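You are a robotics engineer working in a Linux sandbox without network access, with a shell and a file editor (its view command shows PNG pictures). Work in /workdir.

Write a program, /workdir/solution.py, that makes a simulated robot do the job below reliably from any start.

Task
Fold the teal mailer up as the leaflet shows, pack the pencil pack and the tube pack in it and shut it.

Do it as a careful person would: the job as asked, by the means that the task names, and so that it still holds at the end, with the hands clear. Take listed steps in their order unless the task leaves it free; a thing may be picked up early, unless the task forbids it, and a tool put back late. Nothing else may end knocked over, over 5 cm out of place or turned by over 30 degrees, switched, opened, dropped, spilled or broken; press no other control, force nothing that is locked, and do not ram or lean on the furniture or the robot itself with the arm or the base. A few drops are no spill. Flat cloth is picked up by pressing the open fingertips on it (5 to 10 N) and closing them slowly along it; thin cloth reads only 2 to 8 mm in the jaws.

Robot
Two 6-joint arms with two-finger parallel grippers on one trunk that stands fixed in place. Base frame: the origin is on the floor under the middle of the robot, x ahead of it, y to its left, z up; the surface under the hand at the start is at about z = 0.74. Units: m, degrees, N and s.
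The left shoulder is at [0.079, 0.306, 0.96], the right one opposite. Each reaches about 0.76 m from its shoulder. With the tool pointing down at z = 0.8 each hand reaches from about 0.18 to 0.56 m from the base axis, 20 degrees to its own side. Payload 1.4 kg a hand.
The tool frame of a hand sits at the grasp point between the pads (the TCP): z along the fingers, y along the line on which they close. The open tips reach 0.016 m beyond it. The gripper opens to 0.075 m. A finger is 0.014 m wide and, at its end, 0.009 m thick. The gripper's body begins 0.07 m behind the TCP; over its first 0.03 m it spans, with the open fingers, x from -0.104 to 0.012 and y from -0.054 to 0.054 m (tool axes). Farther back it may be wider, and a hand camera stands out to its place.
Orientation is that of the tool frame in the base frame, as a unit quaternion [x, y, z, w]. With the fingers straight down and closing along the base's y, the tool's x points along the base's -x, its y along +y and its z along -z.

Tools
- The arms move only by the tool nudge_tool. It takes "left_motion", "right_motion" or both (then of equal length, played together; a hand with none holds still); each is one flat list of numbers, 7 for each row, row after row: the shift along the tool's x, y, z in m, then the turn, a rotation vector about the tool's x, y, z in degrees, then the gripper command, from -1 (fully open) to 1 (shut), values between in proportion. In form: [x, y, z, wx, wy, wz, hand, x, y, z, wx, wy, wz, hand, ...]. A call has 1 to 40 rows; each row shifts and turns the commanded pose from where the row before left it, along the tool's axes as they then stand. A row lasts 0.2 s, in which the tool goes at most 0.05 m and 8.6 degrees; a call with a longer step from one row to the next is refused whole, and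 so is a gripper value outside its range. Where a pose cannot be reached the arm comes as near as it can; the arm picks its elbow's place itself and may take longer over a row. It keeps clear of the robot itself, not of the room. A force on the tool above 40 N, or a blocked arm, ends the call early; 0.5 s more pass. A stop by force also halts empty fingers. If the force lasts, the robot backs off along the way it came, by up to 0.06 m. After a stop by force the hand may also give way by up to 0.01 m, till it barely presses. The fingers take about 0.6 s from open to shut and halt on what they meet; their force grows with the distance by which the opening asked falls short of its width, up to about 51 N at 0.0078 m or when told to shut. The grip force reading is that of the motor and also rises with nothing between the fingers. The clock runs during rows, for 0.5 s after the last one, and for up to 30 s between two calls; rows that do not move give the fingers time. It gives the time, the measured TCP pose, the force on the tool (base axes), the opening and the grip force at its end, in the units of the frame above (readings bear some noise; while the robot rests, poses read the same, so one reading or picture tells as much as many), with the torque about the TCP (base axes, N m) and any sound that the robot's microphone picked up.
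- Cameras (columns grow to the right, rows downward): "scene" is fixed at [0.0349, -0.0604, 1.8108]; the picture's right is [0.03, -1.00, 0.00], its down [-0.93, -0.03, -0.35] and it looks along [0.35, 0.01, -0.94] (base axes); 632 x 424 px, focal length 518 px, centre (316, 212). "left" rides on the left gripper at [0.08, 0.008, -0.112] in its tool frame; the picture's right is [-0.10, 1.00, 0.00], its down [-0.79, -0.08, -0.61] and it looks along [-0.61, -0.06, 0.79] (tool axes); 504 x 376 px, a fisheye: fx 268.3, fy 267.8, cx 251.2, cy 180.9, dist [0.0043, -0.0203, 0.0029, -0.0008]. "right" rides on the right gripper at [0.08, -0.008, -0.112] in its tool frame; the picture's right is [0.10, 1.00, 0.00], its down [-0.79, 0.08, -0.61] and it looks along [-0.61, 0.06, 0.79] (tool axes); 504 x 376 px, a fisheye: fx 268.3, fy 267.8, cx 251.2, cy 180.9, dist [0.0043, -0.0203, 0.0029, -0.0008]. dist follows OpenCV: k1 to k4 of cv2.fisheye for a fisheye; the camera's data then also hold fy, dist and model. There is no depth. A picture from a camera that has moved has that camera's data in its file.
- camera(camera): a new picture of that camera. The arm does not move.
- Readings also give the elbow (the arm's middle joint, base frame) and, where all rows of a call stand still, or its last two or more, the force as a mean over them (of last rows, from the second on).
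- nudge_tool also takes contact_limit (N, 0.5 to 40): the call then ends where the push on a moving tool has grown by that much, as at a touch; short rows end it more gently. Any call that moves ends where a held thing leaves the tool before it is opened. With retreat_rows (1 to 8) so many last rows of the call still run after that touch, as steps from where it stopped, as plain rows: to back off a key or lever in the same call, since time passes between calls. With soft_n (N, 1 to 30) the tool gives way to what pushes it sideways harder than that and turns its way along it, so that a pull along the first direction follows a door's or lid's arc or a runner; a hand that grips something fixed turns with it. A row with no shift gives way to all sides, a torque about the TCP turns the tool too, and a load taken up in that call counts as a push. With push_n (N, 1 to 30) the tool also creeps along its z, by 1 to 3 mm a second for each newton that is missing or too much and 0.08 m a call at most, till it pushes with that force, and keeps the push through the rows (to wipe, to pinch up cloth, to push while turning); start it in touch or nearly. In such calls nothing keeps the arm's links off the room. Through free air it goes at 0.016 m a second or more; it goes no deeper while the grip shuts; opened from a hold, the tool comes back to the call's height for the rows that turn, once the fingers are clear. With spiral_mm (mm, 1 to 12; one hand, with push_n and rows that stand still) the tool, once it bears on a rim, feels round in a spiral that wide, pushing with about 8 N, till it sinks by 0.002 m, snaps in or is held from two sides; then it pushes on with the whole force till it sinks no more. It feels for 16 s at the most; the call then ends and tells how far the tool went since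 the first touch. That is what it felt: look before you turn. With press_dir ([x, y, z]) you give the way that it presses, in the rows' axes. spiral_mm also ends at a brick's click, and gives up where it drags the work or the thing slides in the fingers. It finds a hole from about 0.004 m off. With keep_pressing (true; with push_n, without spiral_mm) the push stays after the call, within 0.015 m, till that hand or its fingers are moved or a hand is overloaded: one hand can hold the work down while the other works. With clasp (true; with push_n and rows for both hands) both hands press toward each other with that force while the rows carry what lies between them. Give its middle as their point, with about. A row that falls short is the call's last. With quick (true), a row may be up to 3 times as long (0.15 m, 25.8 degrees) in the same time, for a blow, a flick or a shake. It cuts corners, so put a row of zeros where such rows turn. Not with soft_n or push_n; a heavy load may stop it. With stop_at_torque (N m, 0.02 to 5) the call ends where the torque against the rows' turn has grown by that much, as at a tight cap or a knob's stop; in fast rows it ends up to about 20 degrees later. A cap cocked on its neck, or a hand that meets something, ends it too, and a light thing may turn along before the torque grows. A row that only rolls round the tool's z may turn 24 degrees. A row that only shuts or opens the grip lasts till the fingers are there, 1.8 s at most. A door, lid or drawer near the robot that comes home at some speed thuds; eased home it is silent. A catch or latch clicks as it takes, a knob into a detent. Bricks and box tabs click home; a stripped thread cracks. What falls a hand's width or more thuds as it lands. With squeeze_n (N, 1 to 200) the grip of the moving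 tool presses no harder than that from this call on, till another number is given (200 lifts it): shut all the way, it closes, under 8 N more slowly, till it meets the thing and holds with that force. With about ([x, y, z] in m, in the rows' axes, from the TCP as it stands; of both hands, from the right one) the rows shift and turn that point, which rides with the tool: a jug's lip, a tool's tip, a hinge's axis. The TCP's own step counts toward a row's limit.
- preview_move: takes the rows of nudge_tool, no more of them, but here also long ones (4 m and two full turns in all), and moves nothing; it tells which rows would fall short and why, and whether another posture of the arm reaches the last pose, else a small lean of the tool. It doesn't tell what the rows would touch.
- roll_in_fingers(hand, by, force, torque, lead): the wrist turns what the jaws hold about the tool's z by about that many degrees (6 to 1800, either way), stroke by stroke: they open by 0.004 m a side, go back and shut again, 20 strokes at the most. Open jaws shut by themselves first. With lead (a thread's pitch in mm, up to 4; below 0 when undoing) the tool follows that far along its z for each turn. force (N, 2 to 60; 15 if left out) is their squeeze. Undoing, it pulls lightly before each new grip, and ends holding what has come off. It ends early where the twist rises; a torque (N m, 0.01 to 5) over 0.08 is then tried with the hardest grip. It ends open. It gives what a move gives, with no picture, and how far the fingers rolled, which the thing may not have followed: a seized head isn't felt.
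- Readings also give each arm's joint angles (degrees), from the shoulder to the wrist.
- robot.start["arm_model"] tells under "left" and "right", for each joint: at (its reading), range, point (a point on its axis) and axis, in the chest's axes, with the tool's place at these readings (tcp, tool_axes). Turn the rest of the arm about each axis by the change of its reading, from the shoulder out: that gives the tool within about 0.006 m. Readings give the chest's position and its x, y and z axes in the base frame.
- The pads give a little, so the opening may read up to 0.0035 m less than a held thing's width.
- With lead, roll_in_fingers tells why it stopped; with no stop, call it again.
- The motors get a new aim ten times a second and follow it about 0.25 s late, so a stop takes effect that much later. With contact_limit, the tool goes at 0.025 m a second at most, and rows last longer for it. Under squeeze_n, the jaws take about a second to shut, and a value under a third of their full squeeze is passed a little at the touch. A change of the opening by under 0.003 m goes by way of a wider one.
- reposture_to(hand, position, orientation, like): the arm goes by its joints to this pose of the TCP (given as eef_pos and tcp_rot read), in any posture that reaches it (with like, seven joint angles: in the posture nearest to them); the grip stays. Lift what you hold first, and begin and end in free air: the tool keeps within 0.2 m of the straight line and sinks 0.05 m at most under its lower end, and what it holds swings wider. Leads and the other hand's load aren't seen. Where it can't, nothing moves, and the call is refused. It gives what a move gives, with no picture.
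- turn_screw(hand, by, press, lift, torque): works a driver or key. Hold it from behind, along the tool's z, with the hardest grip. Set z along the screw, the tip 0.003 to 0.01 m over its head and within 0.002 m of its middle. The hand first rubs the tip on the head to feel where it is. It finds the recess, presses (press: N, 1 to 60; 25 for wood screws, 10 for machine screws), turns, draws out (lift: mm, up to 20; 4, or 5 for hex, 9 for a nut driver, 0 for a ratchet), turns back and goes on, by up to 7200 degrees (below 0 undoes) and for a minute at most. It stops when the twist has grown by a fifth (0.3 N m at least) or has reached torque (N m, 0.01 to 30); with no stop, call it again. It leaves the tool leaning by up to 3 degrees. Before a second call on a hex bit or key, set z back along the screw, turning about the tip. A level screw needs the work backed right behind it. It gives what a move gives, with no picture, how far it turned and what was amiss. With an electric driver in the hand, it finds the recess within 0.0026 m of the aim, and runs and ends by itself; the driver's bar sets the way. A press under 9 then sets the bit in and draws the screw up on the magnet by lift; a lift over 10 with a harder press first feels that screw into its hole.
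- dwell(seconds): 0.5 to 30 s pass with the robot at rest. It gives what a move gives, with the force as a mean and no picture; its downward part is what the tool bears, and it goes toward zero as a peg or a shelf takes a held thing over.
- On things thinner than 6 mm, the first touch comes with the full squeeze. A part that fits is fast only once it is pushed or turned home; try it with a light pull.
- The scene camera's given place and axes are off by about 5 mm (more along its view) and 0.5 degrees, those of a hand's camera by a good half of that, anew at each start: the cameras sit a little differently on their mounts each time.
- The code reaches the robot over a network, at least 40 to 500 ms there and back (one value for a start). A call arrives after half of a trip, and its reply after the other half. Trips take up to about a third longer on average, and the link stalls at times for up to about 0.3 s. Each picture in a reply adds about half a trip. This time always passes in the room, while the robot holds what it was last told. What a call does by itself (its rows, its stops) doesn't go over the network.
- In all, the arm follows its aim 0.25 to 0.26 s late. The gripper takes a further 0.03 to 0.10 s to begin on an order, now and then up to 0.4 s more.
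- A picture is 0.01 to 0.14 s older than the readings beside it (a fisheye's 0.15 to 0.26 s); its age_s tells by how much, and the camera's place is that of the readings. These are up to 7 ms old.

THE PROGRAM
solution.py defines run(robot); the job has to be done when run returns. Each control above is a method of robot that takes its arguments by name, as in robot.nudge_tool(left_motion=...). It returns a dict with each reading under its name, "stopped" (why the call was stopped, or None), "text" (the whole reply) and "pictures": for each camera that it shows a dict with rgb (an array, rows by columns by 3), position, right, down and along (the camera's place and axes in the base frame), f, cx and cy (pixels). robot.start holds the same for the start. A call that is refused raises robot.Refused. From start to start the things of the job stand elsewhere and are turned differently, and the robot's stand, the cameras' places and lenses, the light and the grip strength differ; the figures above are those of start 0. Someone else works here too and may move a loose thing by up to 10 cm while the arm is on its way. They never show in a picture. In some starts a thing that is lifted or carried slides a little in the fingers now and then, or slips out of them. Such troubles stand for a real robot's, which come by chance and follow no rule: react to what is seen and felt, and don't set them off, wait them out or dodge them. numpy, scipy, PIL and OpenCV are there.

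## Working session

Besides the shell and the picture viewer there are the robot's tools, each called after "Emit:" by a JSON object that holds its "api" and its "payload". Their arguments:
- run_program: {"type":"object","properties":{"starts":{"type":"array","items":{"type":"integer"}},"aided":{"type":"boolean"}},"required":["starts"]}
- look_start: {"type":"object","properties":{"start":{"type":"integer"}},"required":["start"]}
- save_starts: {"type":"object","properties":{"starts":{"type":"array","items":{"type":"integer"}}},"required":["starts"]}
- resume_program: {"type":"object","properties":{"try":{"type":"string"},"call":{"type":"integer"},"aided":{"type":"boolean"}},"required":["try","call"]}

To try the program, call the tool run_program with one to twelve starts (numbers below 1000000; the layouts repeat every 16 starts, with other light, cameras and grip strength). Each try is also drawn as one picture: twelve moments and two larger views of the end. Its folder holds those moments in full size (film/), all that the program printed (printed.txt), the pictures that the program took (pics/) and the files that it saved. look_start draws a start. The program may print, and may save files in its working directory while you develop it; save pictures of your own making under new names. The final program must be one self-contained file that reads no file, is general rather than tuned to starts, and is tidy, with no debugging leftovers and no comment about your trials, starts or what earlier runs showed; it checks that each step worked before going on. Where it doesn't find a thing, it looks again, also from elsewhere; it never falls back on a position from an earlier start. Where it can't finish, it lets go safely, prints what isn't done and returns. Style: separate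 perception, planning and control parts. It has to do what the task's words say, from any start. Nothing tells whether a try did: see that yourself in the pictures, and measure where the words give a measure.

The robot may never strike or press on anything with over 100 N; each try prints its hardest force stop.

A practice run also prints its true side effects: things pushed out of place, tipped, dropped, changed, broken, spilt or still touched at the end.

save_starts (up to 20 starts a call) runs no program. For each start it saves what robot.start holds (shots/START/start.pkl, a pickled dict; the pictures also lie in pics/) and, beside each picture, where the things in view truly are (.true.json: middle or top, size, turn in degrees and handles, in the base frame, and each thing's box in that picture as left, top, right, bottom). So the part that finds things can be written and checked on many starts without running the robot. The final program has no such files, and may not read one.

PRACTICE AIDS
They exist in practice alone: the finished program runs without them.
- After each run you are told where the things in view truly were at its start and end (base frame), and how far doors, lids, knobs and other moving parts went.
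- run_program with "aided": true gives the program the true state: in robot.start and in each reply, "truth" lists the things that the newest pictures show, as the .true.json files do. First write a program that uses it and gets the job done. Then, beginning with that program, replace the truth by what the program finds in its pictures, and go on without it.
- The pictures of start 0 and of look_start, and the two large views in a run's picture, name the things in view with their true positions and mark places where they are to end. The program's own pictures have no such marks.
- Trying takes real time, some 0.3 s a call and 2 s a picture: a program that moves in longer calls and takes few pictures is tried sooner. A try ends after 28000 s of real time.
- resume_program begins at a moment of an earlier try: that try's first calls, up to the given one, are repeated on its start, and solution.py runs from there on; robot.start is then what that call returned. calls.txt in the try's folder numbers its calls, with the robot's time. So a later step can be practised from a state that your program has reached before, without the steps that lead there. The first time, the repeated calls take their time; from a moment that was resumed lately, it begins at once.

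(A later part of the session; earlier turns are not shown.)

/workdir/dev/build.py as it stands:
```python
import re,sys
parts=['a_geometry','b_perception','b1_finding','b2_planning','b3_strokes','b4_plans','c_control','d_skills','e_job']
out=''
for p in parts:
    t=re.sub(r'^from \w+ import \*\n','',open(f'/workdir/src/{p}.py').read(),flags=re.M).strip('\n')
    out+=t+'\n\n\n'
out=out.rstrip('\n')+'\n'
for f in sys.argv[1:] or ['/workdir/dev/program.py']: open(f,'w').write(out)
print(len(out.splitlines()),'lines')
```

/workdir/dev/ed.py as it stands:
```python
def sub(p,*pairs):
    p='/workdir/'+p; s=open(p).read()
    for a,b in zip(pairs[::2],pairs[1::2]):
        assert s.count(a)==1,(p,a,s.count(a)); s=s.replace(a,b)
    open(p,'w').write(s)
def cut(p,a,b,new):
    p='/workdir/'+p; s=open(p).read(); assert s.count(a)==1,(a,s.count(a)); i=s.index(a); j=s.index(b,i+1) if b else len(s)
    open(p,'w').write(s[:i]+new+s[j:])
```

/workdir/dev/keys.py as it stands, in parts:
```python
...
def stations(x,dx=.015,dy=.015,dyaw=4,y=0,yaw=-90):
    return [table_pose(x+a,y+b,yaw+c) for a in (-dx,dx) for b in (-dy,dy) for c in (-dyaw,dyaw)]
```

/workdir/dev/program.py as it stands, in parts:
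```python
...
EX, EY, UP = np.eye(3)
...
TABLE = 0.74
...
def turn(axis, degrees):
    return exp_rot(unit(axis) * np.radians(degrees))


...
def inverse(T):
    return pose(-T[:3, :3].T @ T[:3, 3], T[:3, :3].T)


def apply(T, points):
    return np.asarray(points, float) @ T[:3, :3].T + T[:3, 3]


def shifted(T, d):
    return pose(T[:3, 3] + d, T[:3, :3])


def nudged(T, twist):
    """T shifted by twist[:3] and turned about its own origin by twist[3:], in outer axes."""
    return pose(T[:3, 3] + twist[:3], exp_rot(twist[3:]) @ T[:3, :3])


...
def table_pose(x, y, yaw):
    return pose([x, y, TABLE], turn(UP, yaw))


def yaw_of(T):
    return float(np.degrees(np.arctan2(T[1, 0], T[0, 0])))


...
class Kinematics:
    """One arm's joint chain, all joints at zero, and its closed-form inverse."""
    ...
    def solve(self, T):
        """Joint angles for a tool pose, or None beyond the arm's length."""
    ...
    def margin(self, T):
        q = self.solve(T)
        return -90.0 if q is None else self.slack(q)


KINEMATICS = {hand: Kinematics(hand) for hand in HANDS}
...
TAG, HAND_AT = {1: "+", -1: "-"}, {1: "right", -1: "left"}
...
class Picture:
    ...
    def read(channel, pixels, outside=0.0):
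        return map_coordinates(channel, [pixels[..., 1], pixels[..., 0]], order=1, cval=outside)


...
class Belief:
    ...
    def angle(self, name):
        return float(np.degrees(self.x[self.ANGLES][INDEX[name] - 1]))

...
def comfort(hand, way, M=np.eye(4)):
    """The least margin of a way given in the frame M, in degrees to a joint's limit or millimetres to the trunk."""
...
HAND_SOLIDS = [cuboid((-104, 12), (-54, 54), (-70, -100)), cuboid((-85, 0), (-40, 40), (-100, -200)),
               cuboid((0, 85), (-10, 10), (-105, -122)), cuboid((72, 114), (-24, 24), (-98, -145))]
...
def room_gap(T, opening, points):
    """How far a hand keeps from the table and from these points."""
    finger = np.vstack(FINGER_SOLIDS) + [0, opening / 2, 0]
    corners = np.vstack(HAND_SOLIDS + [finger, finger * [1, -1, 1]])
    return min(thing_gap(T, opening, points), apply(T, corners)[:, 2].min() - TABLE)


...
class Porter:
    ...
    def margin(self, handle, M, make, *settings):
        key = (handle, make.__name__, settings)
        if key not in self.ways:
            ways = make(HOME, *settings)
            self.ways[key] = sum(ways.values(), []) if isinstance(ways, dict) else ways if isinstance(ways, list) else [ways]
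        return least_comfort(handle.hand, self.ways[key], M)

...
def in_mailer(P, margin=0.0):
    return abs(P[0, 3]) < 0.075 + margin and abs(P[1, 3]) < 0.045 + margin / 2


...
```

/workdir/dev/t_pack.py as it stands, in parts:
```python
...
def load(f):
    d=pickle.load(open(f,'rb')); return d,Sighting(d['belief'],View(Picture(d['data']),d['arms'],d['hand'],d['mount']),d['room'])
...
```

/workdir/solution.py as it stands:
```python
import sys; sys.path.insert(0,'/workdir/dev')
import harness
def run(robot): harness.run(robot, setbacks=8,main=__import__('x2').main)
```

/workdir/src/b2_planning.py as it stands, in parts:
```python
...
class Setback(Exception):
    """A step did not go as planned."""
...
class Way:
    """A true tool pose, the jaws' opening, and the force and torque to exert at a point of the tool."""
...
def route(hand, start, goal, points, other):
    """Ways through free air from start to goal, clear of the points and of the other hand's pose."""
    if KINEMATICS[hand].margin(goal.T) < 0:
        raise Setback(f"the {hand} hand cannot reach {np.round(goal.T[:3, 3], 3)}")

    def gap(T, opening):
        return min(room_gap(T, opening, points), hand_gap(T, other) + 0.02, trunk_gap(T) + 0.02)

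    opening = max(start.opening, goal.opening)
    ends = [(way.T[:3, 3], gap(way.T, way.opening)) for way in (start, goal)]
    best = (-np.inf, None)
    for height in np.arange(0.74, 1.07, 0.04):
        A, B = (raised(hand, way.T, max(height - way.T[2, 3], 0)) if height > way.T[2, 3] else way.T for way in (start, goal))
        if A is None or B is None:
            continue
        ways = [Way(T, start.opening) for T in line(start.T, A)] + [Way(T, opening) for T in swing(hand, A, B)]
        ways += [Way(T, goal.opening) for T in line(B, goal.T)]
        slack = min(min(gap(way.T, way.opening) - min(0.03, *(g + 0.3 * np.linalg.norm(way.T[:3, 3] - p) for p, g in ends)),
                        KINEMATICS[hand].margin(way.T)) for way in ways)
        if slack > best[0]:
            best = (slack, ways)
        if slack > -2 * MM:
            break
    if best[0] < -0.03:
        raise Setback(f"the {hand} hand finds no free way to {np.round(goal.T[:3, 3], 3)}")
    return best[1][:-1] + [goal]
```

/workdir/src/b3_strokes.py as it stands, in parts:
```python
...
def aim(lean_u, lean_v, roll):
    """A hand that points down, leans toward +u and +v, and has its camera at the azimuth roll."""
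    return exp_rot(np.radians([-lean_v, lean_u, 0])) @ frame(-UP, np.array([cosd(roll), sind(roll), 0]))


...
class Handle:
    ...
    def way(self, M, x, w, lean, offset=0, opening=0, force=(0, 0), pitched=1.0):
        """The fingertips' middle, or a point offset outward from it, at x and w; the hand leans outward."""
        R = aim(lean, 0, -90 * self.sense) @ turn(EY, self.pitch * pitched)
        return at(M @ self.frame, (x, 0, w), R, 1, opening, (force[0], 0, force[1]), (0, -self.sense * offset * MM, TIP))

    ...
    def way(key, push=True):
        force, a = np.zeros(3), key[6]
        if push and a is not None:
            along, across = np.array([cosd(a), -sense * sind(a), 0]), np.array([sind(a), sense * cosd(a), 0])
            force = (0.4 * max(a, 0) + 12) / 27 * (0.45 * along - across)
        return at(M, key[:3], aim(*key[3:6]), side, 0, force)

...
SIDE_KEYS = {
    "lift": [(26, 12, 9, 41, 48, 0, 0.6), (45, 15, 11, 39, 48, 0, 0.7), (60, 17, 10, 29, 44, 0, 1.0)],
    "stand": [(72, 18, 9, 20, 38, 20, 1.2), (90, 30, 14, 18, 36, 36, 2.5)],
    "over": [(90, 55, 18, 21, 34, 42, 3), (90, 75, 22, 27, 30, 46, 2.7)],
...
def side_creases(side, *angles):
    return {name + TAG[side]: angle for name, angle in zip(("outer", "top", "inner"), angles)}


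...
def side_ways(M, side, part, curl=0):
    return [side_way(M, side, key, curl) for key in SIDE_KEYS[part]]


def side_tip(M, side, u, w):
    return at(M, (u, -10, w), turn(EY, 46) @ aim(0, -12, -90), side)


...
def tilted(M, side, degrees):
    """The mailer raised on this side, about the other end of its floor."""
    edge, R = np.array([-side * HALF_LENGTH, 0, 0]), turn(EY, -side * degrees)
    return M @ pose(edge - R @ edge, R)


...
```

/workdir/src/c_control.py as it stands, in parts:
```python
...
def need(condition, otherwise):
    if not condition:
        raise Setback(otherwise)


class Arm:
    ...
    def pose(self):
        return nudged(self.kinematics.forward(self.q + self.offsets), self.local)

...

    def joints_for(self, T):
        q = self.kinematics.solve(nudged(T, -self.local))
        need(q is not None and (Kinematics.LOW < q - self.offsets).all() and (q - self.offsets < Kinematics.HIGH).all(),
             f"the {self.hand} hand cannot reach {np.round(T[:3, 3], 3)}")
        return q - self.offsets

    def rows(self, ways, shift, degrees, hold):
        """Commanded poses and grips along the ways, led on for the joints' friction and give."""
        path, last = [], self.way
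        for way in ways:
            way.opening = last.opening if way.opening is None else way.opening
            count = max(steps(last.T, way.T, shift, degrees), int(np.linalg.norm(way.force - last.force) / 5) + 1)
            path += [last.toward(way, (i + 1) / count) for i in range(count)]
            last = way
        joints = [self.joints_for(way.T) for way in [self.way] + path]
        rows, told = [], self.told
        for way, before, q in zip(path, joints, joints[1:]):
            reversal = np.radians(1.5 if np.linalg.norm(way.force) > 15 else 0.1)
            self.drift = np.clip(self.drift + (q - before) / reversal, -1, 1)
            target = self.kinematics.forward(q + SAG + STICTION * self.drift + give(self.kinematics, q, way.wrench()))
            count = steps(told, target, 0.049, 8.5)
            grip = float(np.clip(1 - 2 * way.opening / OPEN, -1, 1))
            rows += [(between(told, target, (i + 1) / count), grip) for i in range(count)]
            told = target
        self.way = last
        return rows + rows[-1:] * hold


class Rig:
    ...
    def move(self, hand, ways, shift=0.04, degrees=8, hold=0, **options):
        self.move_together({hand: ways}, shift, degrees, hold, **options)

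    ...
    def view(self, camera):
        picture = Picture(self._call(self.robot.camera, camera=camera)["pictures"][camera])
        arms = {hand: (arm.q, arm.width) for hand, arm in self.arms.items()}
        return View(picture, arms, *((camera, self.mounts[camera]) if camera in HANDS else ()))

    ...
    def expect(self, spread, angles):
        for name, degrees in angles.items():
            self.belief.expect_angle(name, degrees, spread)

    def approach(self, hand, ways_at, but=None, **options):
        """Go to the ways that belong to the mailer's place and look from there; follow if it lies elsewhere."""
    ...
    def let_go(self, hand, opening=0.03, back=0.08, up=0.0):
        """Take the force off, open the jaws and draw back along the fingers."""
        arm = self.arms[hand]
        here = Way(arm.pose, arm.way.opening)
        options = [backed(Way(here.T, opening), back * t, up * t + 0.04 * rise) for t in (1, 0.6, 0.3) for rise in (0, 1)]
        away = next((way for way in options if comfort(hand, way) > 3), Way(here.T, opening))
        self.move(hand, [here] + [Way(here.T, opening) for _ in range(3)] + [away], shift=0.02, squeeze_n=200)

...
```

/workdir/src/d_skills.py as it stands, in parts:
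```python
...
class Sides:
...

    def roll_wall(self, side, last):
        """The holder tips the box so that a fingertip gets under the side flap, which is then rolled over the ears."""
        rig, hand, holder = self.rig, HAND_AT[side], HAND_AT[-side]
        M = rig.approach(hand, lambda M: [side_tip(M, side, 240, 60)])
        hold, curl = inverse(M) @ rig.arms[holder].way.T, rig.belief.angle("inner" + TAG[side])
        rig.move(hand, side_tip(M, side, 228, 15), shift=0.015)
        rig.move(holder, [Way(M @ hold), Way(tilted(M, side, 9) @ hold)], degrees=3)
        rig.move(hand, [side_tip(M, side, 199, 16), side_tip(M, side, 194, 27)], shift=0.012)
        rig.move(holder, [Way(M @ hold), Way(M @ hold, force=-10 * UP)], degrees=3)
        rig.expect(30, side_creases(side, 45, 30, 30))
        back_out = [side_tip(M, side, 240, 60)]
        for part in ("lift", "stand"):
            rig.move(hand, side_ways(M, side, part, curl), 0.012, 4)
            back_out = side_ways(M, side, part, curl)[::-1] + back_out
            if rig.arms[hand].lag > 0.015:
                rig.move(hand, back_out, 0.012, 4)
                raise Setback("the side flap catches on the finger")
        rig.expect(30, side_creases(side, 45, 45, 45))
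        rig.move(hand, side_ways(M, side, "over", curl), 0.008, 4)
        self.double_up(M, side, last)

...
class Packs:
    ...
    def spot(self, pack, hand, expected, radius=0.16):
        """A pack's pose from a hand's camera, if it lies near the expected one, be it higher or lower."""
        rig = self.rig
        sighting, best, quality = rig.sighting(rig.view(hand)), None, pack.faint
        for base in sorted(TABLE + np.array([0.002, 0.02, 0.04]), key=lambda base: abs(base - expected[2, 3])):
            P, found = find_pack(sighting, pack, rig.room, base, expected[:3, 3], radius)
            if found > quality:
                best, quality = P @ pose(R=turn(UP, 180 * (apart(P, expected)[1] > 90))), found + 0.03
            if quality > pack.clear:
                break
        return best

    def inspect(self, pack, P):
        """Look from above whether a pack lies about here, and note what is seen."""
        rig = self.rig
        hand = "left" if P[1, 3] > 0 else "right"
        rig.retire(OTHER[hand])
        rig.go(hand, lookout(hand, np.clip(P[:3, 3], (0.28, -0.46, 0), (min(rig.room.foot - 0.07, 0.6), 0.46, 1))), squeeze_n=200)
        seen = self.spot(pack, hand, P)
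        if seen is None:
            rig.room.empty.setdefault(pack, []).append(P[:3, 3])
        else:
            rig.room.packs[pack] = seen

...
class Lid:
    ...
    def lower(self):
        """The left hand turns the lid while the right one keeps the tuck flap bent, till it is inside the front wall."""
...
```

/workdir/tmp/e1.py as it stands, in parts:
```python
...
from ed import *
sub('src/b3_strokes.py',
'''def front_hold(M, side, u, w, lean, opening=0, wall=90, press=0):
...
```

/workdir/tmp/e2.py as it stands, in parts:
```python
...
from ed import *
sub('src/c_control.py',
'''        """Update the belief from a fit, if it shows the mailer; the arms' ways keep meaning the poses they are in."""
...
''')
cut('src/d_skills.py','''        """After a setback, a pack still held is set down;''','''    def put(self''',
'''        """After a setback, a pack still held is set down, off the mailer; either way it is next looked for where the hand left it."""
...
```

```bash
cd /workdir && cat > dev/p1.py <<'E'
import sys; sys.path.insert(0,'/workdir/dev')
from ed import *
sub('src/b3_strokes.py',
'''    "lift": [(26, 12, 9, 41, 48, 0, 0.6), (45, 15, 11, 39, 48, 0, 0.7), (60, 17, 10, 29, 44, 0, 1.0)],
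''','''    "lift": [(22, 10, 8, 44, 60, 0, 0.6), (38, 13, 10, 43, 60, 0, 0.7), (52, 15, 11, 37, 54, 0, 0.8), (62, 17, 10, 28, 44, 0, 1.0)],
''',
'''turn(EY, 46) @ aim(0, -12, -90), side)''','''turn(EY, 52) @ aim(0, -12, -90), side)''')
cut('src/d_skills.py','    def roll_wall(self, side, last):','        rig.expect(30, side_creases(side, 45, 45, 45))',
'''    def roll_wall(self, side, last):
        """The holder tips the box so that a fingertip gets under the side flap, which is then rolled over the ears."""
        rig, hand, holder = self.rig, HAND_AT[side], HAND_AT[-side]
        M = rig.approach(hand, lambda M: [side_tip(M, side, 240, 60)])
        hold, before = inverse(M) @ rig.arms[holder].way.T, rig.arms[holder].pose[:3, 3]
        curl, creep = rig.belief.angle("inner" + TAG[side]), 3 * last
        rig.move(hand, side_tip(M, side, 228 + creep, 15), shift=0.015)
        rig.move(holder, [Way(M @ hold), Way(tilted(M, side, 9) @ hold)], degrees=3)
        rig.move(hand, [side_tip(M, side, 199 + creep, 16), side_tip(M, side, 195 + creep, 27)], shift=0.012)
        rig.move(holder, [Way(M @ hold), Way(M @ hold, force=-10 * UP)], degrees=3)
        M = shifted(M, (rig.arms[holder].pose[:3, 3] - before) * [1, 1, 0])
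        rig.expect(30, side_creases(side, 45, 30, 30))
        for part in ("lift", "stand"):
            rig.move(hand, side_ways(M, side, part, curl), 0.012, 4)
            if rig.arms[hand].lag > 0.015:
                rig.let_go(hand, rig.arms[hand].width)
                raise Setback("the side flap catches on the finger")
''')
sub('src/d_skills.py',
'''        """A pack's pose from a hand's camera, if it lies near the expected one, be it higher or lower."""
        rig = self.rig
        sighting, best, quality = rig.sighting(rig.view(hand)), None, pack.faint
        for base in sorted(TABLE + np.array([0.002, 0.02, 0.04]), key=lambda base: abs(base - expected[2, 3])):
''','''        """A pack's pose from a hand's camera, if it lies near the expected one; in the mailer it may lie on something."""
        rig = self.rig
        sighting, best, quality = rig.sighting(rig.view(hand)), None, pack.faint
        heights = (0.002, 0.02, 0.04) if in_mailer(inverse(rig.M) @ expected, 0.05) else (0.002,)
        for base in sorted(TABLE + np.array(heights), key=lambda base: abs(base - expected[2, 3])):
''',
'''            room.empty.setdefault(pack, []).append(P[:3, 3])
        need(self.holds''','''            room.empty.setdefault(pack, []).append(P[:3, 3])
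            room.hints[pack] = table_pose(*P[:2, 3], yaw_of(P))
        need(self.holds''')
cut('src/c_control.py','    def joints_for(self, T):','    def rows(self',
'''    def joints_for(self, T):
        """The readings at which the tool truly has this pose, or very nearly so where a joint meets its limit."""
        q = self.kinematics.solve(nudged(T, -self.local))
        within = None if q is None else np.clip(q - self.offsets, Kinematics.LOW, Kinematics.HIGH)
        need(q is not None and np.degrees(abs(q - self.offsets - within)).max() < 8,
             f"the {self.hand} hand cannot reach {np.round(T[:3, 3], 3)}")
        return within

''')
sub('src/b2_planning.py','''                        KINEMATICS[hand].margin(way.T)) for way in ways)''','''                        KINEMATICS[hand].margin(way.T) - cramped) for way in ways)''',
'''    best = (-np.inf, None)
    for height''','''    cramped, best = min(KINEMATICS[hand].margin(start.T) - 1, 0), (-np.inf, None)
    for height''')
E
cat dev/ed.py; python dev/p1.py && python dev/build.py; grep -n "def find_pack" -A48 src/b1_finding.py
```

```text
def sub(p,*pairs):
    p='/workdir/'+p; s=open(p).read()
    for a,b in zip(pairs[::2],pairs[1::2]):
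        assert s.count(a)==1,(p,a,s.count(a)); s=s.replace(a,b)
    open(p,'w').write(s)
def cut(p,a,b,new):
    p='/workdir/'+p; s=open(p).read(); assert s.count(a)==1,(a,s.count(a)); i=s.index(a); j=s.index(b,i+1) if b else len(s)
    open(p,'w').write(s[:i]+new+s[j:])
2613 lines
140:def find_pack(sighting, pack, room, base=TABLE, near=None, radius=0.16):
141-    """The pose of a pack lying at the height base, from the four sides of its top, and how clear they are."""
142-    top = base + pack.size[2]
143-    chart = Chart(sighting, top, 3.5 * MM, *(((0.45, 0), (0.3, 0.61)) if near is None else (near[:2], (radius, radius))))
144-    chart.seen &= chart.points[..., 0] > room.edge - 0.015
145-    for spot in room.empty.get(pack, []) * (near is None):
146-        chart.seen &= np.linalg.norm(chart.points[..., :2] - spot[:2], axis=2) > 0.03
147-    _, yaw, middle = max(pack_peaks(chart, pack, range(0, 180, 9)), key=lambda peak: peak[0])
148-    peaks = list(pack_peaks(Chart(sighting, top, 1.5 * MM, middle, (0.07, 0.07)), pack, np.arange(yaw - 9, yaw + 10, 1.5)))
149-    quality = max(peak[0] for peak in peaks)
150-    weights = [max(peak[0] - 0.95 * quality, 0) + 1e-12 for peak in peaks]
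151-    yaw, middle = (np.average([peak[k] for peak in peaks], 0, weights) for k in (1, 2))
152-    return pose([*middle, base], turn(UP, yaw)), quality
153-
154-
155-class Room:
156-    """What stands around the mailer: the table's near edge, the leaflet's footprint, and the packs outside and in it."""
157-
158-    def __init__(self):
159-        self.edge, self.foot, self.leaflet = 0.0, 0.9, np.zeros((0, 2))
160-        self.packs, self.packed, self.hints, self.empty = {}, {}, {}, {}
161-
162-    def chart(self, sightings):
163-        self.edge = max(find_table_edge(sighting) for sighting in sightings)
164-        drawings = np.vstack([find_leaflet(sighting) for sighting in sightings])
165-        if len(drawings):
166-            self.foot, left, right = drawings[:, 0].min() - 0.025, drawings[:, 1].max() + 0.04, drawings[:, 1].min() - 0.04
167-            self.leaflet = np.array([[x, y] for x in (self.foot, self.foot + 0.2) for y in (left, right)])
168-
169-    def leaflet_points(self):
170-        ys = np.arange(self.leaflet[1, 1], self.leaflet[0, 1] + 0.02, 0.02) if len(self.leaflet) else []
171-        return np.reshape([[self.foot + 0.8 * up, y, TABLE + up] for up in np.arange(0, 0.25, 0.02) for y in ys], (-1, 3))
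172-
173-    def solids(self, M):
174-        """The corners of each pack, loose or in the mailer at M."""
175-        corners = np.array(list(itertools.product((-0.5, 0.5), (-0.5, 0.5), (0, 1))))
176-        return [apply(P, corners * pack.size) for pack, P in [*self.packs.items(), *((pack, M @ P) for pack, P in self.packed.items())]]
177-
178-    def points(self, but=None):
179-        return np.vstack([self.leaflet_points()] + [pack.points(P) for pack, P in self.packs.items() if pack is not but])
```

```bash
cd /workdir && cat > dev/lint.py <<'E'
import ast,re,sys,collections
src=open('/workdir/dev/program.py').read(); tree=ast.parse(src)
words=collections.Counter(re.findall(r'[A-Za-z_]\w*',src))
for n in ast.walk(tree):
    if isinstance(n,(ast.FunctionDef,ast.ClassDef)) and words[n.name]<2 and not n.name.startswith('__'): print('unused def',n.name,n.lineno)
    if isinstance(n,ast.FunctionDef):
        loads={x.id for x in ast.walk(n) if isinstance(x,ast.Name) and isinstance(x.ctx,ast.Load)}
        for x in ast.walk(n):
            if isinstance(x,ast.Name) and isinstance(x.ctx,ast.Store) and x.id not in loads and x.id!='_': print('unused local',n.name,x.id,x.lineno)
        for a in n.args.args:
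            if a.arg not in loads and a.arg!='self': print('unused arg',n.name,a.arg,n.lineno)
attr_load={x.attr for x in ast.walk(tree) if isinstance(x,ast.Attribute) and isinstance(x.ctx,ast.Load)}
name_load={x.id for x in ast.walk(tree) if isinstance(x,ast.Name) and isinstance(x.ctx,ast.Load)}
for x in ast.walk(tree):
    if isinstance(x,ast.Attribute) and isinstance(x.ctx,ast.Store) and x.attr not in attr_load: print('unused attr',x.attr,x.lineno)
for n in tree.body+[m for c in tree.body if isinstance(c,ast.ClassDef) for m in c.body]:
    if isinstance(n,ast.Assign):
        for x in ast.walk(n):
            if isinstance(x,ast.Name) and isinstance(x.ctx,ast.Store) and x.id not in name_load|attr_load: print('unused global',x.id,x.lineno)
    if isinstance(n,(ast.Import,ast.ImportFrom)):
        for a in n.names:
            if (a.asname or a.name) not in name_load: print('unused import',a.name)
L=[len(l) for l in src.split('\n')]
print({k:sum(l>k for l in L) for k in (120,125,130,135,140)})
E
python dev/lint.py; cat > dev/t_side.py <<'E'
import sys; sys.path.insert(0,'/workdir/dev')
from harness import *
d=pickle.load(open('runs/085_start52/step4.pkl','rb')); job=d['job']; M=job.stations.sides
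for side in (1,-1):
    hand=HAND_AT[side]
    ways=[side_tip(M,side,*k) for k in ((240,60),(231,15),(199,16),(195,27))]+side_ways(M,side,'lift')
    print([round(comfort(hand,w)) for w in ways],[round(room_gap(w.T,0,np.zeros((1,3)))*1e3) for w in ways])
    print([round(float(apply(w.T,np.vstack(HAND_SOLIDS))[:,2].min()-TABLE)*1e3) for w in ways])
E
python dev/t_side.py
```

```text
unused local find_leaflet count 769
unused local berthed w 1530
unused local move_together numbers 1672
unused local move_together numbers 1675
unused attr match 686
{120: 90, 125: 37, 130: 18, 135: 10, 140: 4}
[35, 35, 36, 36, 28, 28, 36, 45] [53, 8, 9, 20, 39, 65, 76, 75]
[68, 23, 24, 35, 41, 67, 87, 103]
[35, 35, 36, 36, 28, 28, 36, 45] [53, 8, 9, 20, 39, 65, 76, 75]
[68, 23, 24, 35, 41, 67, 87, 103]
```

```bash
cd /workdir && cat src/b4_plans.py
```

```text
from b3_strokes import *

HOME = np.eye(4)
DEPTH = 18


class Stations:
    """Where the mailer lies for each part of the work; for side 1 the right hand folds the long walls."""

    def __init__(self, room, side):
        def ahead(wish, clearance, support=0.08):
            return min(max(wish, room.edge + support), room.foot - clearance)

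        self.side = side
        self.front = table_pose(ahead(0.36, 0.225), -0.10 * side, -90 - 85 * side)
        self.back = table_pose(ahead(0.38, 0.225), -0.03 * side, -90 - 90 * side)
        self.sides = table_pose(ahead(0.375, 0.22, 0.066), 0, -90)
        self.lid = table_pose(ahead(0.395, 0.22), 0.025, -100)


def apart(A, B):
    """The distance and the turn between two poses on the table."""
    return np.linalg.norm(A[:2, 3] - B[:2, 3]), abs(wrap(yaw_of(A) - yaw_of(B)))


def slide(M, goal, shape, room):
    """Poses along the table from M to the goal that keep a mailer of this shape off the leaflet."""
    distance, degrees = apart(M, goal)
    count, poses = max(int(distance / 0.03), int(degrees / 10)) + 1, []
    for t in np.arange(1, count + 1) / count:
        S = table_pose(*(M[:2, 3] * (1 - t) + goal[:2, 3] * t), yaw_of(M) + t * wrap(yaw_of(goal) - yaw_of(M)))
        beyond = (shape @ S[0, :3] - 0.8 * shape[:, 2]).max() + S[0, 3] - room.foot + 0.012
        poses.append(shifted(S, -EX * max(beyond, 0)))
    return poses


class Hop:
    """One carry of the mailer by a flap, which is first pinched up if it lies flat."""

    def __init__(self, pinch, handle, standing, angle, path, margin):
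        self.pinch, self.handle, self.standing, self.angle, self.path, self.margin = pinch, handle, standing, angle, path, margin


class Porter:
    """Plans how the mailer is carried to a goal by its flaps, in one hop or by way of a second hold."""

    PLACES = {"front": (-60, -30, 30, 60), "tuck": (-35, 0, 35), "front ear+": (-8,), "front ear-": (8,),
              "wing+": (-12,), "wing-": (12,)}
    COST = {"front": 0.0, "tuck": 0.4, "front ear": 0.6, "wing": 1.5}

    def __init__(self, belief, room):
        self.room, self.ways = room, {}
        self.places = self.PLACES if belief.angle("back") < 12 else {"front": (-30, 30)}
        self.angles = {name: belief.angle(name) for name in self.places}
        self.shape = apply(inverse(belief.place()), belief.points())
        self.handles = {name: [Handle(name, hand, sense, along, pitch) for hand in HANDS for sense in (1, -1)
                               for along in self.places[name] for pitch in (-20, 0, 20)] for name in self.angles}

    def margin(self, handle, M, make, *settings):
        key = (handle, make.__name__, settings)
        if key not in self.ways:
            ways = make(HOME, *settings)
            self.ways[key] = sum(ways.values(), []) if isinstance(ways, dict) else ways if isinstance(ways, list) else [ways]
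        return least_comfort(handle.hand, self.ways[key], M)

    def pinch(self, name, M):
        """The best handle for pinching a flap up with both fingers over the table, and its margin."""
        def margin(handle):
            tips = apply(M @ handle.frame, np.array([[handle.root, 0, 0], [handle.length + 14, 0, 0]]) * MM)[:, 0]
            support = min(tips.min() - self.room.edge, self.room.foot - 0.02 - tips.max()) / MM
            least = support if support < 0 else min(support, self.margin(handle, M, handle.pinch_ways))
            return min(least, 10 + least / 100) if handle.pitch else least

        return max(((margin(handle), handle) for handle in self.handles[name]), key=lambda option: option[0])

    def holds(self, name, angle, M):
        """The ways to get hold of a flap at M, as hops that go nowhere yet."""
        margin, pinch = self.pinch(name, M) if angle < Handle.STANDING else (90, None)
        hops = []
        for standing in (True, False)[:1 + (name != "front" and angle < Handle.STANDING)]:
            lifted = angle >= (Handle.STANDING if standing else Handle.LOW)
            if lifted or margin > 0:
                entry = round(angle) if lifted else 42 if standing else 25
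                hops += [Hop(None if lifted else pinch, handle, standing, held, [],
                             min(90 if lifted else margin, self.margin(handle, M, handle.entry, entry, DEPTH, standing)))
                         for handle in self.handles[name] if standing or not handle.pitch for held in (62, 88)[standing:]]
        return [hop for hop in hops if hop.margin > 0]

    def along(self, hop, path):
        margin = hop.margin
        for M in path[::-2]:
            margin = min(margin, self.margin(hop.handle, M, hop.handle.held, hop.angle, DEPTH))
            if margin < 0:
                break
        return Hop(hop.pinch, hop.handle, hop.standing, hop.angle, path, margin)

    def cost(self, hop, onward=90):
        margin = min(hop.margin, onward)
        strain = 0.3 * (hop.handle.name != "front" and hop.angle > 62) + abs(hop.handle.pitch) / 200
        return self.COST[hop.handle.name.strip("+-")] + strain + 8 / min(margin - 1, 25) if margin > 2 else np.inf

    def stopovers(self, M, goal):
        turn_by = wrap(yaw_of(goal) - yaw_of(M))
        for yaw in yaw_of(M) + np.sign(turn_by) * np.arange(0, abs(turn_by) + 1, 15):
            for x in (0.35, 0.39, 0.43, 0.47):
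                for y in (-0.15, -0.075, 0, 0.075, 0.15):
                    path = slide(M, table_pose(x, y, yaw), self.shape, self.room)
                    points = apply(path[-1], self.shape)[:, 0]
                    if points.mean() > self.room.edge + 0.05 and points.min() > 0.12:
                        yield path

    def plan(self, M, goals):
        """The cheapest first hop, and the goal that it leads to."""
        holds = [hop for name, angle in self.angles.items() for hop in self.holds(name, angle, M)]
        options = []
        for goal in goals:
            path = slide(M, goal, self.shape, self.room)
            hops = [self.along(hop, path) for hop in holds]
            options += [(self.cost(hop) + (hop.handle.name != "front"), hop, goal) for hop in hops if hop.handle.name == "front"]
        if min((option[0] for option in options), default=np.inf) > 1.3:
            for goal in goals:
                for path in self.stopovers(M, goal):
                    hops = [hop for hop in (self.along(hop, path) for hop in holds) if hop.margin > 2]
                    rest = slide(path[-1], goal, self.shape, self.room)
                    for by_front in {hop.handle.name == "front" for hop in hops}:
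                        second = self.holds("front", 45 if by_front else self.angles["front"], path[-1])
                        onward = max((self.along(hop, rest).margin for hop in second), default=0)
                        further = 0 if onward > 2 else 3 + apart(path[-1], goal)[1] / 30
                        options += [(1 + further + len(path) / 100 + self.cost(hop, 90 if further else onward), hop, goal)
                                    for hop in hops if (hop.handle.name == "front") == by_front]
        for cost, hop, goal in sorted(options, key=lambda option: option[0]):
            if cost < np.inf and self.clear(hop, M):
                return hop, goal
        raise Setback("no hand can carry the mailer from where it lies")

    def clear(self, hop, M):
        leaflet = self.room.leaflet_points()
        ways = hop.handle.entry(M, 45 if hop.standing else 25, DEPTH, hop.standing)["near"]
        ways += [hop.handle.held(S, hop.angle, DEPTH) for S in hop.path] + (hop.pinch.pinch_ways(M) if hop.pinch else [])
        return all(thing_gap(way.T, way.opening, leaflet) > 0.01 for way in ways)


def working_area(M, path, stations, room):
    """Points on the table that the mailer and the fingers will pass over."""
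    flat = mailer_points(HOME, np.zeros(len(PANELS) - 1))[::3]
    cross = np.vstack([flat[abs(flat[:, 1]) < 0.06], cuboid((-245, 245), (-30, 0, 30), (0,))])
    poses = [M] + path + slide(path[-1], stations.front, flat, room) + slide(stations.front, stations.back, flat, room)
    areas = [apply(S, flat) for S in poses] + [apply(stations.back, cuboid((-40, 0, 40), (300,), (0,)))]
    return np.vstack(areas + [apply(S, cross) for S in slide(stations.back, stations.sides, cross, room)])[:, :2]


def distance_to(area, pack, P):
    return cKDTree(area).query(pack.points(P)[:, :2])[0].min()


def parking_places(pack, P, area, room):
    """Places on the pack's side of the table, clear of the area and handy for its hand, the best first."""
    side = np.sign(P[1, 3]) or 1
    taken = np.vstack([area, room.points(but=pack)[:, :2]])
    places = [table_pose(x, y * side, yaw) for x in np.arange(max(room.edge + 0.08, 0.34), 0.56, 0.04)
              for y in (0.26, 0.31, 0.36, 0.41, 0.46) for yaw in (0, 45, 90, 135)]
    tree = cKDTree(taken)

    def merit(Q):
        gap = tree.query(pack.points(Q)[:, :2])[0].min()
        return 8 * min(gap, 0.06) - np.hypot(Q[0, 3] - 0.42, abs(Q[1, 3]) - 0.33)

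    return sorted(places, key=merit, reverse=True)[:12]


def in_mailer(P, margin=0.0):
    return abs(P[0, 3]) < 0.075 + margin and abs(P[1, 3]) < 0.045 + margin / 2


def berthed(pack, P):
    """Whether a pack, given in the mailer's frame, leaves room for the wings and the tuck flap."""
    u, v, w = pack.points(P).T / MM
    return -64 < u.min() and u.max() < 70 and -30 < v.min() and P[2, 3] < pack.berth[2] + 0.01


class Transfer:
    """A hand's pose in a pack's frame before and after the jaws shut, and its pose where it sets the pack down."""

    def __init__(self, hand, pick, grip, place, margin):
        self.hand, self.pick, self.grip, self.place, self.margin = hand, pick, grip, place, margin


def plan_transfer(pack, P, places, points, opening, awkward=False):
    """The best way to move a pack to one of the places; awkward grips, askew or off its middle, only if allowed."""
    def margin(hand, T, width):
        least = min(comfort(hand, Way(T)), comfort(hand, Way(shifted(T, UP * 0.045))), 25)
        return least if least < 3 else min(least, 2 * thing_gap(T, width, points) / MM + 8)

    options = []
    twists = [(0, 0, 0)] + list(itertools.product((0, -15, 15, -30, 30), (0, -10, 10), (0, -0.25, 0.25)))[1:] * awkward
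    for hand, roll, pitch, (skew, lean, along) in itertools.product(HANDS, (0, 180), (-40, -25, -10, 0, 10, 25), twists):
        R = aim(0, 0, roll) @ turn(EY, pitch)
        grip = pose([along * pack.size[0], 0, 0.006 + 0.007 * sind(abs(pitch))] - R[:, 2] * TIP, R)
        pick = pose(R=turn(UP, skew) @ turn(EX, lean)) @ grip
        first = margin(hand, P @ pick, opening)
        strain = abs(pitch) / 8 + abs(skew) / 3 + abs(lean) / 2 + 16 * abs(along)
        for rank, half_turn in itertools.product(range(len(places) if first > 3 else 0), (0, 180)):
            place = places[rank] @ pose(R=turn(UP, half_turn)) @ grip
            if KINEMATICS[hand].margin(place) > 3:
                options.append((first - strain - rank / 2, Transfer(hand, pick, grip, place, first)))
    best, best_score = None, -np.inf
    for bound, transfer in sorted(options, key=lambda option: -option[0]):
        if bound < best_score:
            break
        second = margin(transfer.hand, transfer.place, pack.size[1] + 0.008)
        score = bound - max(transfer.margin - second, 0)
        if second > 3 and score > best_score:
            best, best_score = transfer, score
    return best
```

```bash
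cd /workdir && sed -n 660,700p dev/program.py; sed -n 765,775p dev/program.py; grep -n '.\{126,\}' src/*.py | cut -c1-200; cat dev/build.py
```

```text
        return (found - 0.4) @ o.weight - self.silhouette(x)[1] / (40 * MM * MM)

    def scan(self, x, k):
        """The state with the one crease k turned to where it best explains the picture."""
        mean, spread = self.belief.x[k], np.sqrt(self.belief.P[k, k])
        low, high = np.clip(mean + np.array([-2.5, 2.5]) * spread, *PANELS[k - Belief.ANGLES.start + 1].span)
        options = np.tile(x, (int((high - low) / np.radians(5)) + 2, 1))
        options[:, k] = np.linspace(low, high, len(options))
        return max(options, key=lambda y: self.merit(y) - ((y[k] - mean) / spread) ** 2)

    def fit(self, random):
        """Explain the picture; creases that are hardly known are first tried all along their range."""
        b = self.belief
        vague = [k for k in range(b.ANGLES.start, b.ANGLES.stop) if b.P[k, k] > np.radians(11) ** 2]
        guesses = [self.refine(self.search(b.x, random), (4, 3))[0] for _ in range(3)]
        x = max(guesses, key=self.merit)
        for k in vague + vague[:-1]:
            x = self.scan(x, k)
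        guesses = [self.refine(x), self.refine(self.search(x, random, 60))]
        return Fit(self, *max(guesses, key=lambda guess: self.merit(guess[0])))


class Fit:
    """A state found in a picture, its covariance, and whether it can be trusted."""

    def __init__(self, sighting, x, P, outline, match):
        self.sighting, self.x, self.P, self.outline, self.match = sighting, x, P, outline, match
        shared, differing = sighting.silhouette(x)
        self.agreement = shared / (shared + differing + 1e-9)
        self.support = outline.weight @ (match > 0.4)
        self.share = self.support / (outline.weight.sum() + 1e-9)
        self.merit = sighting.merit(x)
        self.sound = self.support > 25 and self.agreement > 0.75 and self.share > (0.35 if self.agreement > 0.95 else 0.5)
        self.good = self.sound and self.share > 0.65 and self.agreement > 0.93
        self.camera = sighting.camera(x)
        shown, found = (np.bincount(outline.panel, outline.weight * outline.open_air * w, len(PANELS)) for w in (1, match > 0.4))
        self.amiss = [panel.name for panel, a, b in zip(PANELS[1:], shown[1:], found[1:]) if a > 5 and b < 0.35 * a]


class Chart:
    """A picture redrawn as a plan of the things at one height."""
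    chart, belief = Chart(sighting, TABLE + 0.015, 4 * MM, (0.65, 0), (0.3, 0.7)), sighting.belief
    mailer = fill(chart.seen.shape, chart.mailer(belief.place(), belief.x[Belief.ANGLES]))
    rest = (chart.draw(sighting.picture.teal) > 0.22) & chart.seen & (cv2.dilate(mailer, np.ones((9, 9))) == 0)
    rest = cv2.morphologyEx(rest.astype(np.uint8), cv2.MORPH_OPEN, np.ones((4, 4)))
    count, labels = cv2.connectedComponents(cv2.dilate(rest, np.ones((25, 25))))
    if rest.sum() < 100:
        return np.zeros((0, 2))
    drawings = chart.points[(labels == 1 + np.bincount(labels[rest > 0])[1:].argmax()) & (rest > 0), :2]
    return drawings[drawings[:, 0] < drawings[:, 0].min() + 0.08]


src/a_geometry.py:254:    grid = np.array([[u, v, 0] for u in np.arange(low[0], high[0], 2 * spacing) for v in np.arange(low[1], high[1], 2 * spacing)])
src/b1_finding.py:42:            shape = fill((size, size), [cells - chart.cells(spot) + size // 2 for cells in chart.mailer(table_pose(*spot[:2], yaw), angles)])
src/b1_finding.py:95:    """A thing to be packed: its size, how its top looks, from what clearness on it may be or is there, and its place in the box."""
src/b1_finding.py:105:PACKS = [Pack("pencil pack", (100, 40, 17), lambda c: (c[..., 0] - c[..., 2]) / (c.mean(-1) + 60), 0.3, 0.16, 0.6, (3, 4, 3)),
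src/b1_finding.py:176:        return [apply(P, corners * pack.size) for pack, P in [*self.packs.items(), *((pack, M @ P) for pack, P in self.packed.items())]]
src/b2_planning.py:160:        A, B = (raised(hand, way.T, max(height - way.T[2, 3], 0)) if height > way.T[2, 3] else way.T for way in (start, goal))
src/b3_strokes.py:9:PERCHES = [(0.30, 0.27, 0.99, 25), (0.40, 0.16, 0.95, 0), (0.27, 0.24, 0.94, 0, 20), (0.42, 0.40, 0.95, -10), (0.27, 0.16, 0.97, 60)]
src/b3_strokes.py:88:        return [self.pinching(M, self.root, 60)] + [self.pinching(M, self.root, 0, lift, self.PRESS) for lift in (1, 0, 0.5, 0.75)]
src/b3_strokes.py:101:                "close": [self.way(M, x, w + 1, 38, 12, 8)] + [self.way(M, x - 2, w + 7, 38, 8) for _ in range(3)] + [self.held(M, 62, depth)]}
src/b3_strokes.py:105:    """With the tuck clamped, pull a flat back wall and the lid up taut; then, clamped on the lid, fold the wall over and back."""
src/b3_strokes.py:172:    "lift": [(22, 10, 8, 44, 60, 0, 0.6), (38, 13, 10, 43, 60, 0, 0.7), (52, 15, 11, 37, 54, 0, 0.8), (62, 17, 10, 28, 44, 0, 1.0)],
src/b3_strokes.py:206:            for u, w, lean, opening, push in ((134, 35, 35, 75, 0), (100, 30, 30, 75, 2), (91, 26, 30, 75, 3), (90, 26, 25, 50, 3))]
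src/b3_strokes.py:251:        return at(M, apply(L, np.array(p) * MM) / MM, turn(EX, lid) @ aim(self.lean, 0, self.roll), self.side, opening, L[:3, :3] @ force)
src/b3_strokes.py:259:        return self.on_lid(M, (u + 7 * cosd(self.lean), along - 7 * sind(self.lean), (pad + rear) / 2), lid, pad - rear, force)
src/b3_strokes.py:284:STEER_KEYS = [[(lid, 114) for lid in range(5, 31, 5)], [(lid, 114) for lid in range(35, 56, 5)], [(60, 114), (64, 113)], [(68, 111), (71, 109)]]
src/b3_strokes.py:306:    return {HAND_AT[side]: at(M, (0, -side * (62 + out), 44 + up), aim(42, -2 - 6 * side, 0), side, 0, (0, side * push, 0)) for side in (1, -1)}
src/b4_plans.py:41:        self.pinch, self.handle, self.standing, self.angle, self.path, self.margin = pinch, handle, standing, angle, path, margin
src/b4_plans.py:119:            options += [(self.cost(hop) + (hop.handle.name != "front"), hop, goal) for hop in hops if hop.handle.name == "front"]
src/b_perception.py:102:    finger = np.array([[6, 0, 19], [6, 4, 19], [-5, 0, 19], [-5, 4, 19], [6, 28, -57], [6, 0, -57], [0, 28, -72], [0, 0, -72],
src/b_perception.py:430:        shown, found = (np.bincount(outline.panel, outline.weight * outline.open_air * w, len(PANELS)) for w in (1, match > 0.4))
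src/c_control.py:127:        return route(hand, arm.way, goal, np.vstack([self.belief.points(), self.room.points(but)]), self.arms[OTHER[hand]].pose)
src/c_control.py:147:        """Update the belief from a fit and give it, if it shows the mailer; the arms' ways keep meaning the poses they are in."""
src/c_control.py:201:        ways = {hand: self.route(hand, goal) for hand, goal in goals.items() if steps(self.arms[hand].way.T, goal.T, 0.03, 8) > 1}
src/c_control.py:213:        self._take(self._call(self.robot.reposture_to, hand=arm.hand, position=position, orientation=orientation, like=list(arm.posture)))
src/d_skills.py:13:            M = self.rig.approach(handle.hand, lambda M: [handle.pinching(M, handle.root, w) for w in (60, 22)], squeeze_n=200)
src/d_skills.py:37:            rig.move(hand, handle.pinching(M, x, 1, 0, 0.85 * press, handle.HEEL + 2.5, handle.length - 4), hold=7, squeeze_n=7.5)
src/d_skills.py:155:        rig.move(holder, [floor_hold(M, side, up, 0, out) for up, out in ((0, 0), (47, 22), (72, 42), (110, 115))], shift=0.02)
src/d_skills.py:269:        """With the jaws lightly shut on a doubled-up side wall, stroke its inner half down till the tab clicks into the floor."""
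src/d_skills.py:332:        rig.go(hand, lookout(hand, np.clip(P[:3, 3], (0.28, -0.46, 0), (min(rig.room.foot - 0.07, 0.6), 0.46, 1))), squeeze_n=200)
src/d_skills.py:374:        self.rig.move(hand, [Way(T, 0.04), Way(shifted(T, away * 0.01), OPEN), Way(shifted(T, away * 0.055))], shift=0.008, squeeze_n=200)
src/d_skills.py:381:        """After a setback, a pack still held is set down, off the mailer; either way it is next looked for where the hand left it."""
src/d_skills.py:430:        beside = [Way(shifted(over, outward * distance + UP * (self.LOW - self.OVER_WALL))) for distance in (0.175, 0.21, 0.26, 0.32)]
src/d_skills.py:437:        return min(options or [rig.route(hand, Way(over))], key=lambda ways: max(way.T[2, 3] for way in ways) + len(ways) * 0.1 * MM)
src/d_skills.py:498:            return wing.ways(M, 0 if rig.arms[OTHER[hand]].holding else rig.belief.angle("back") + rig.belief.angle("lid") - 90)
src/d_skills.py:530:        rig.move_together({"left": clamp(force=(0, 0, 2)), "right": [tuck_way(M, 71, 100, -22, 28, 0), tuck_way(M, 71, 100, -22, 22, 0, 12),
src/d_skills.py:553:        rig.choose("right", *({"lid": lid, "tuck": tuck} for lid, tuck in ((90, 89), (76, 101), (58, 70), (36, 65), (12, 52))))
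src/e_job.py:207:                return plan_transfer(pack, P, [rig.M @ pose(pack.berth)], np.vstack([rig.belief.points(), room.leaflet_points()]), opening)
import re,sys
parts=['a_geometry','b_perception','b1_finding','b2_planning','b3_strokes','b4_plans','c_control','d_skills','e_job']
out=''
for p in parts:
    t=re.sub(r'^from \w+ import \*\n','',open(f'/workdir/src/{p}.py').read(),flags=re.M).strip('\n')
    out+=t+'\n\n\n'
out=out.rstrip('\n')+'\n'
for f in sys.argv[1:] or ['/workdir/dev/program.py']: open(f,'w').write(out)
print(len(out.splitlines()),'lines')
```

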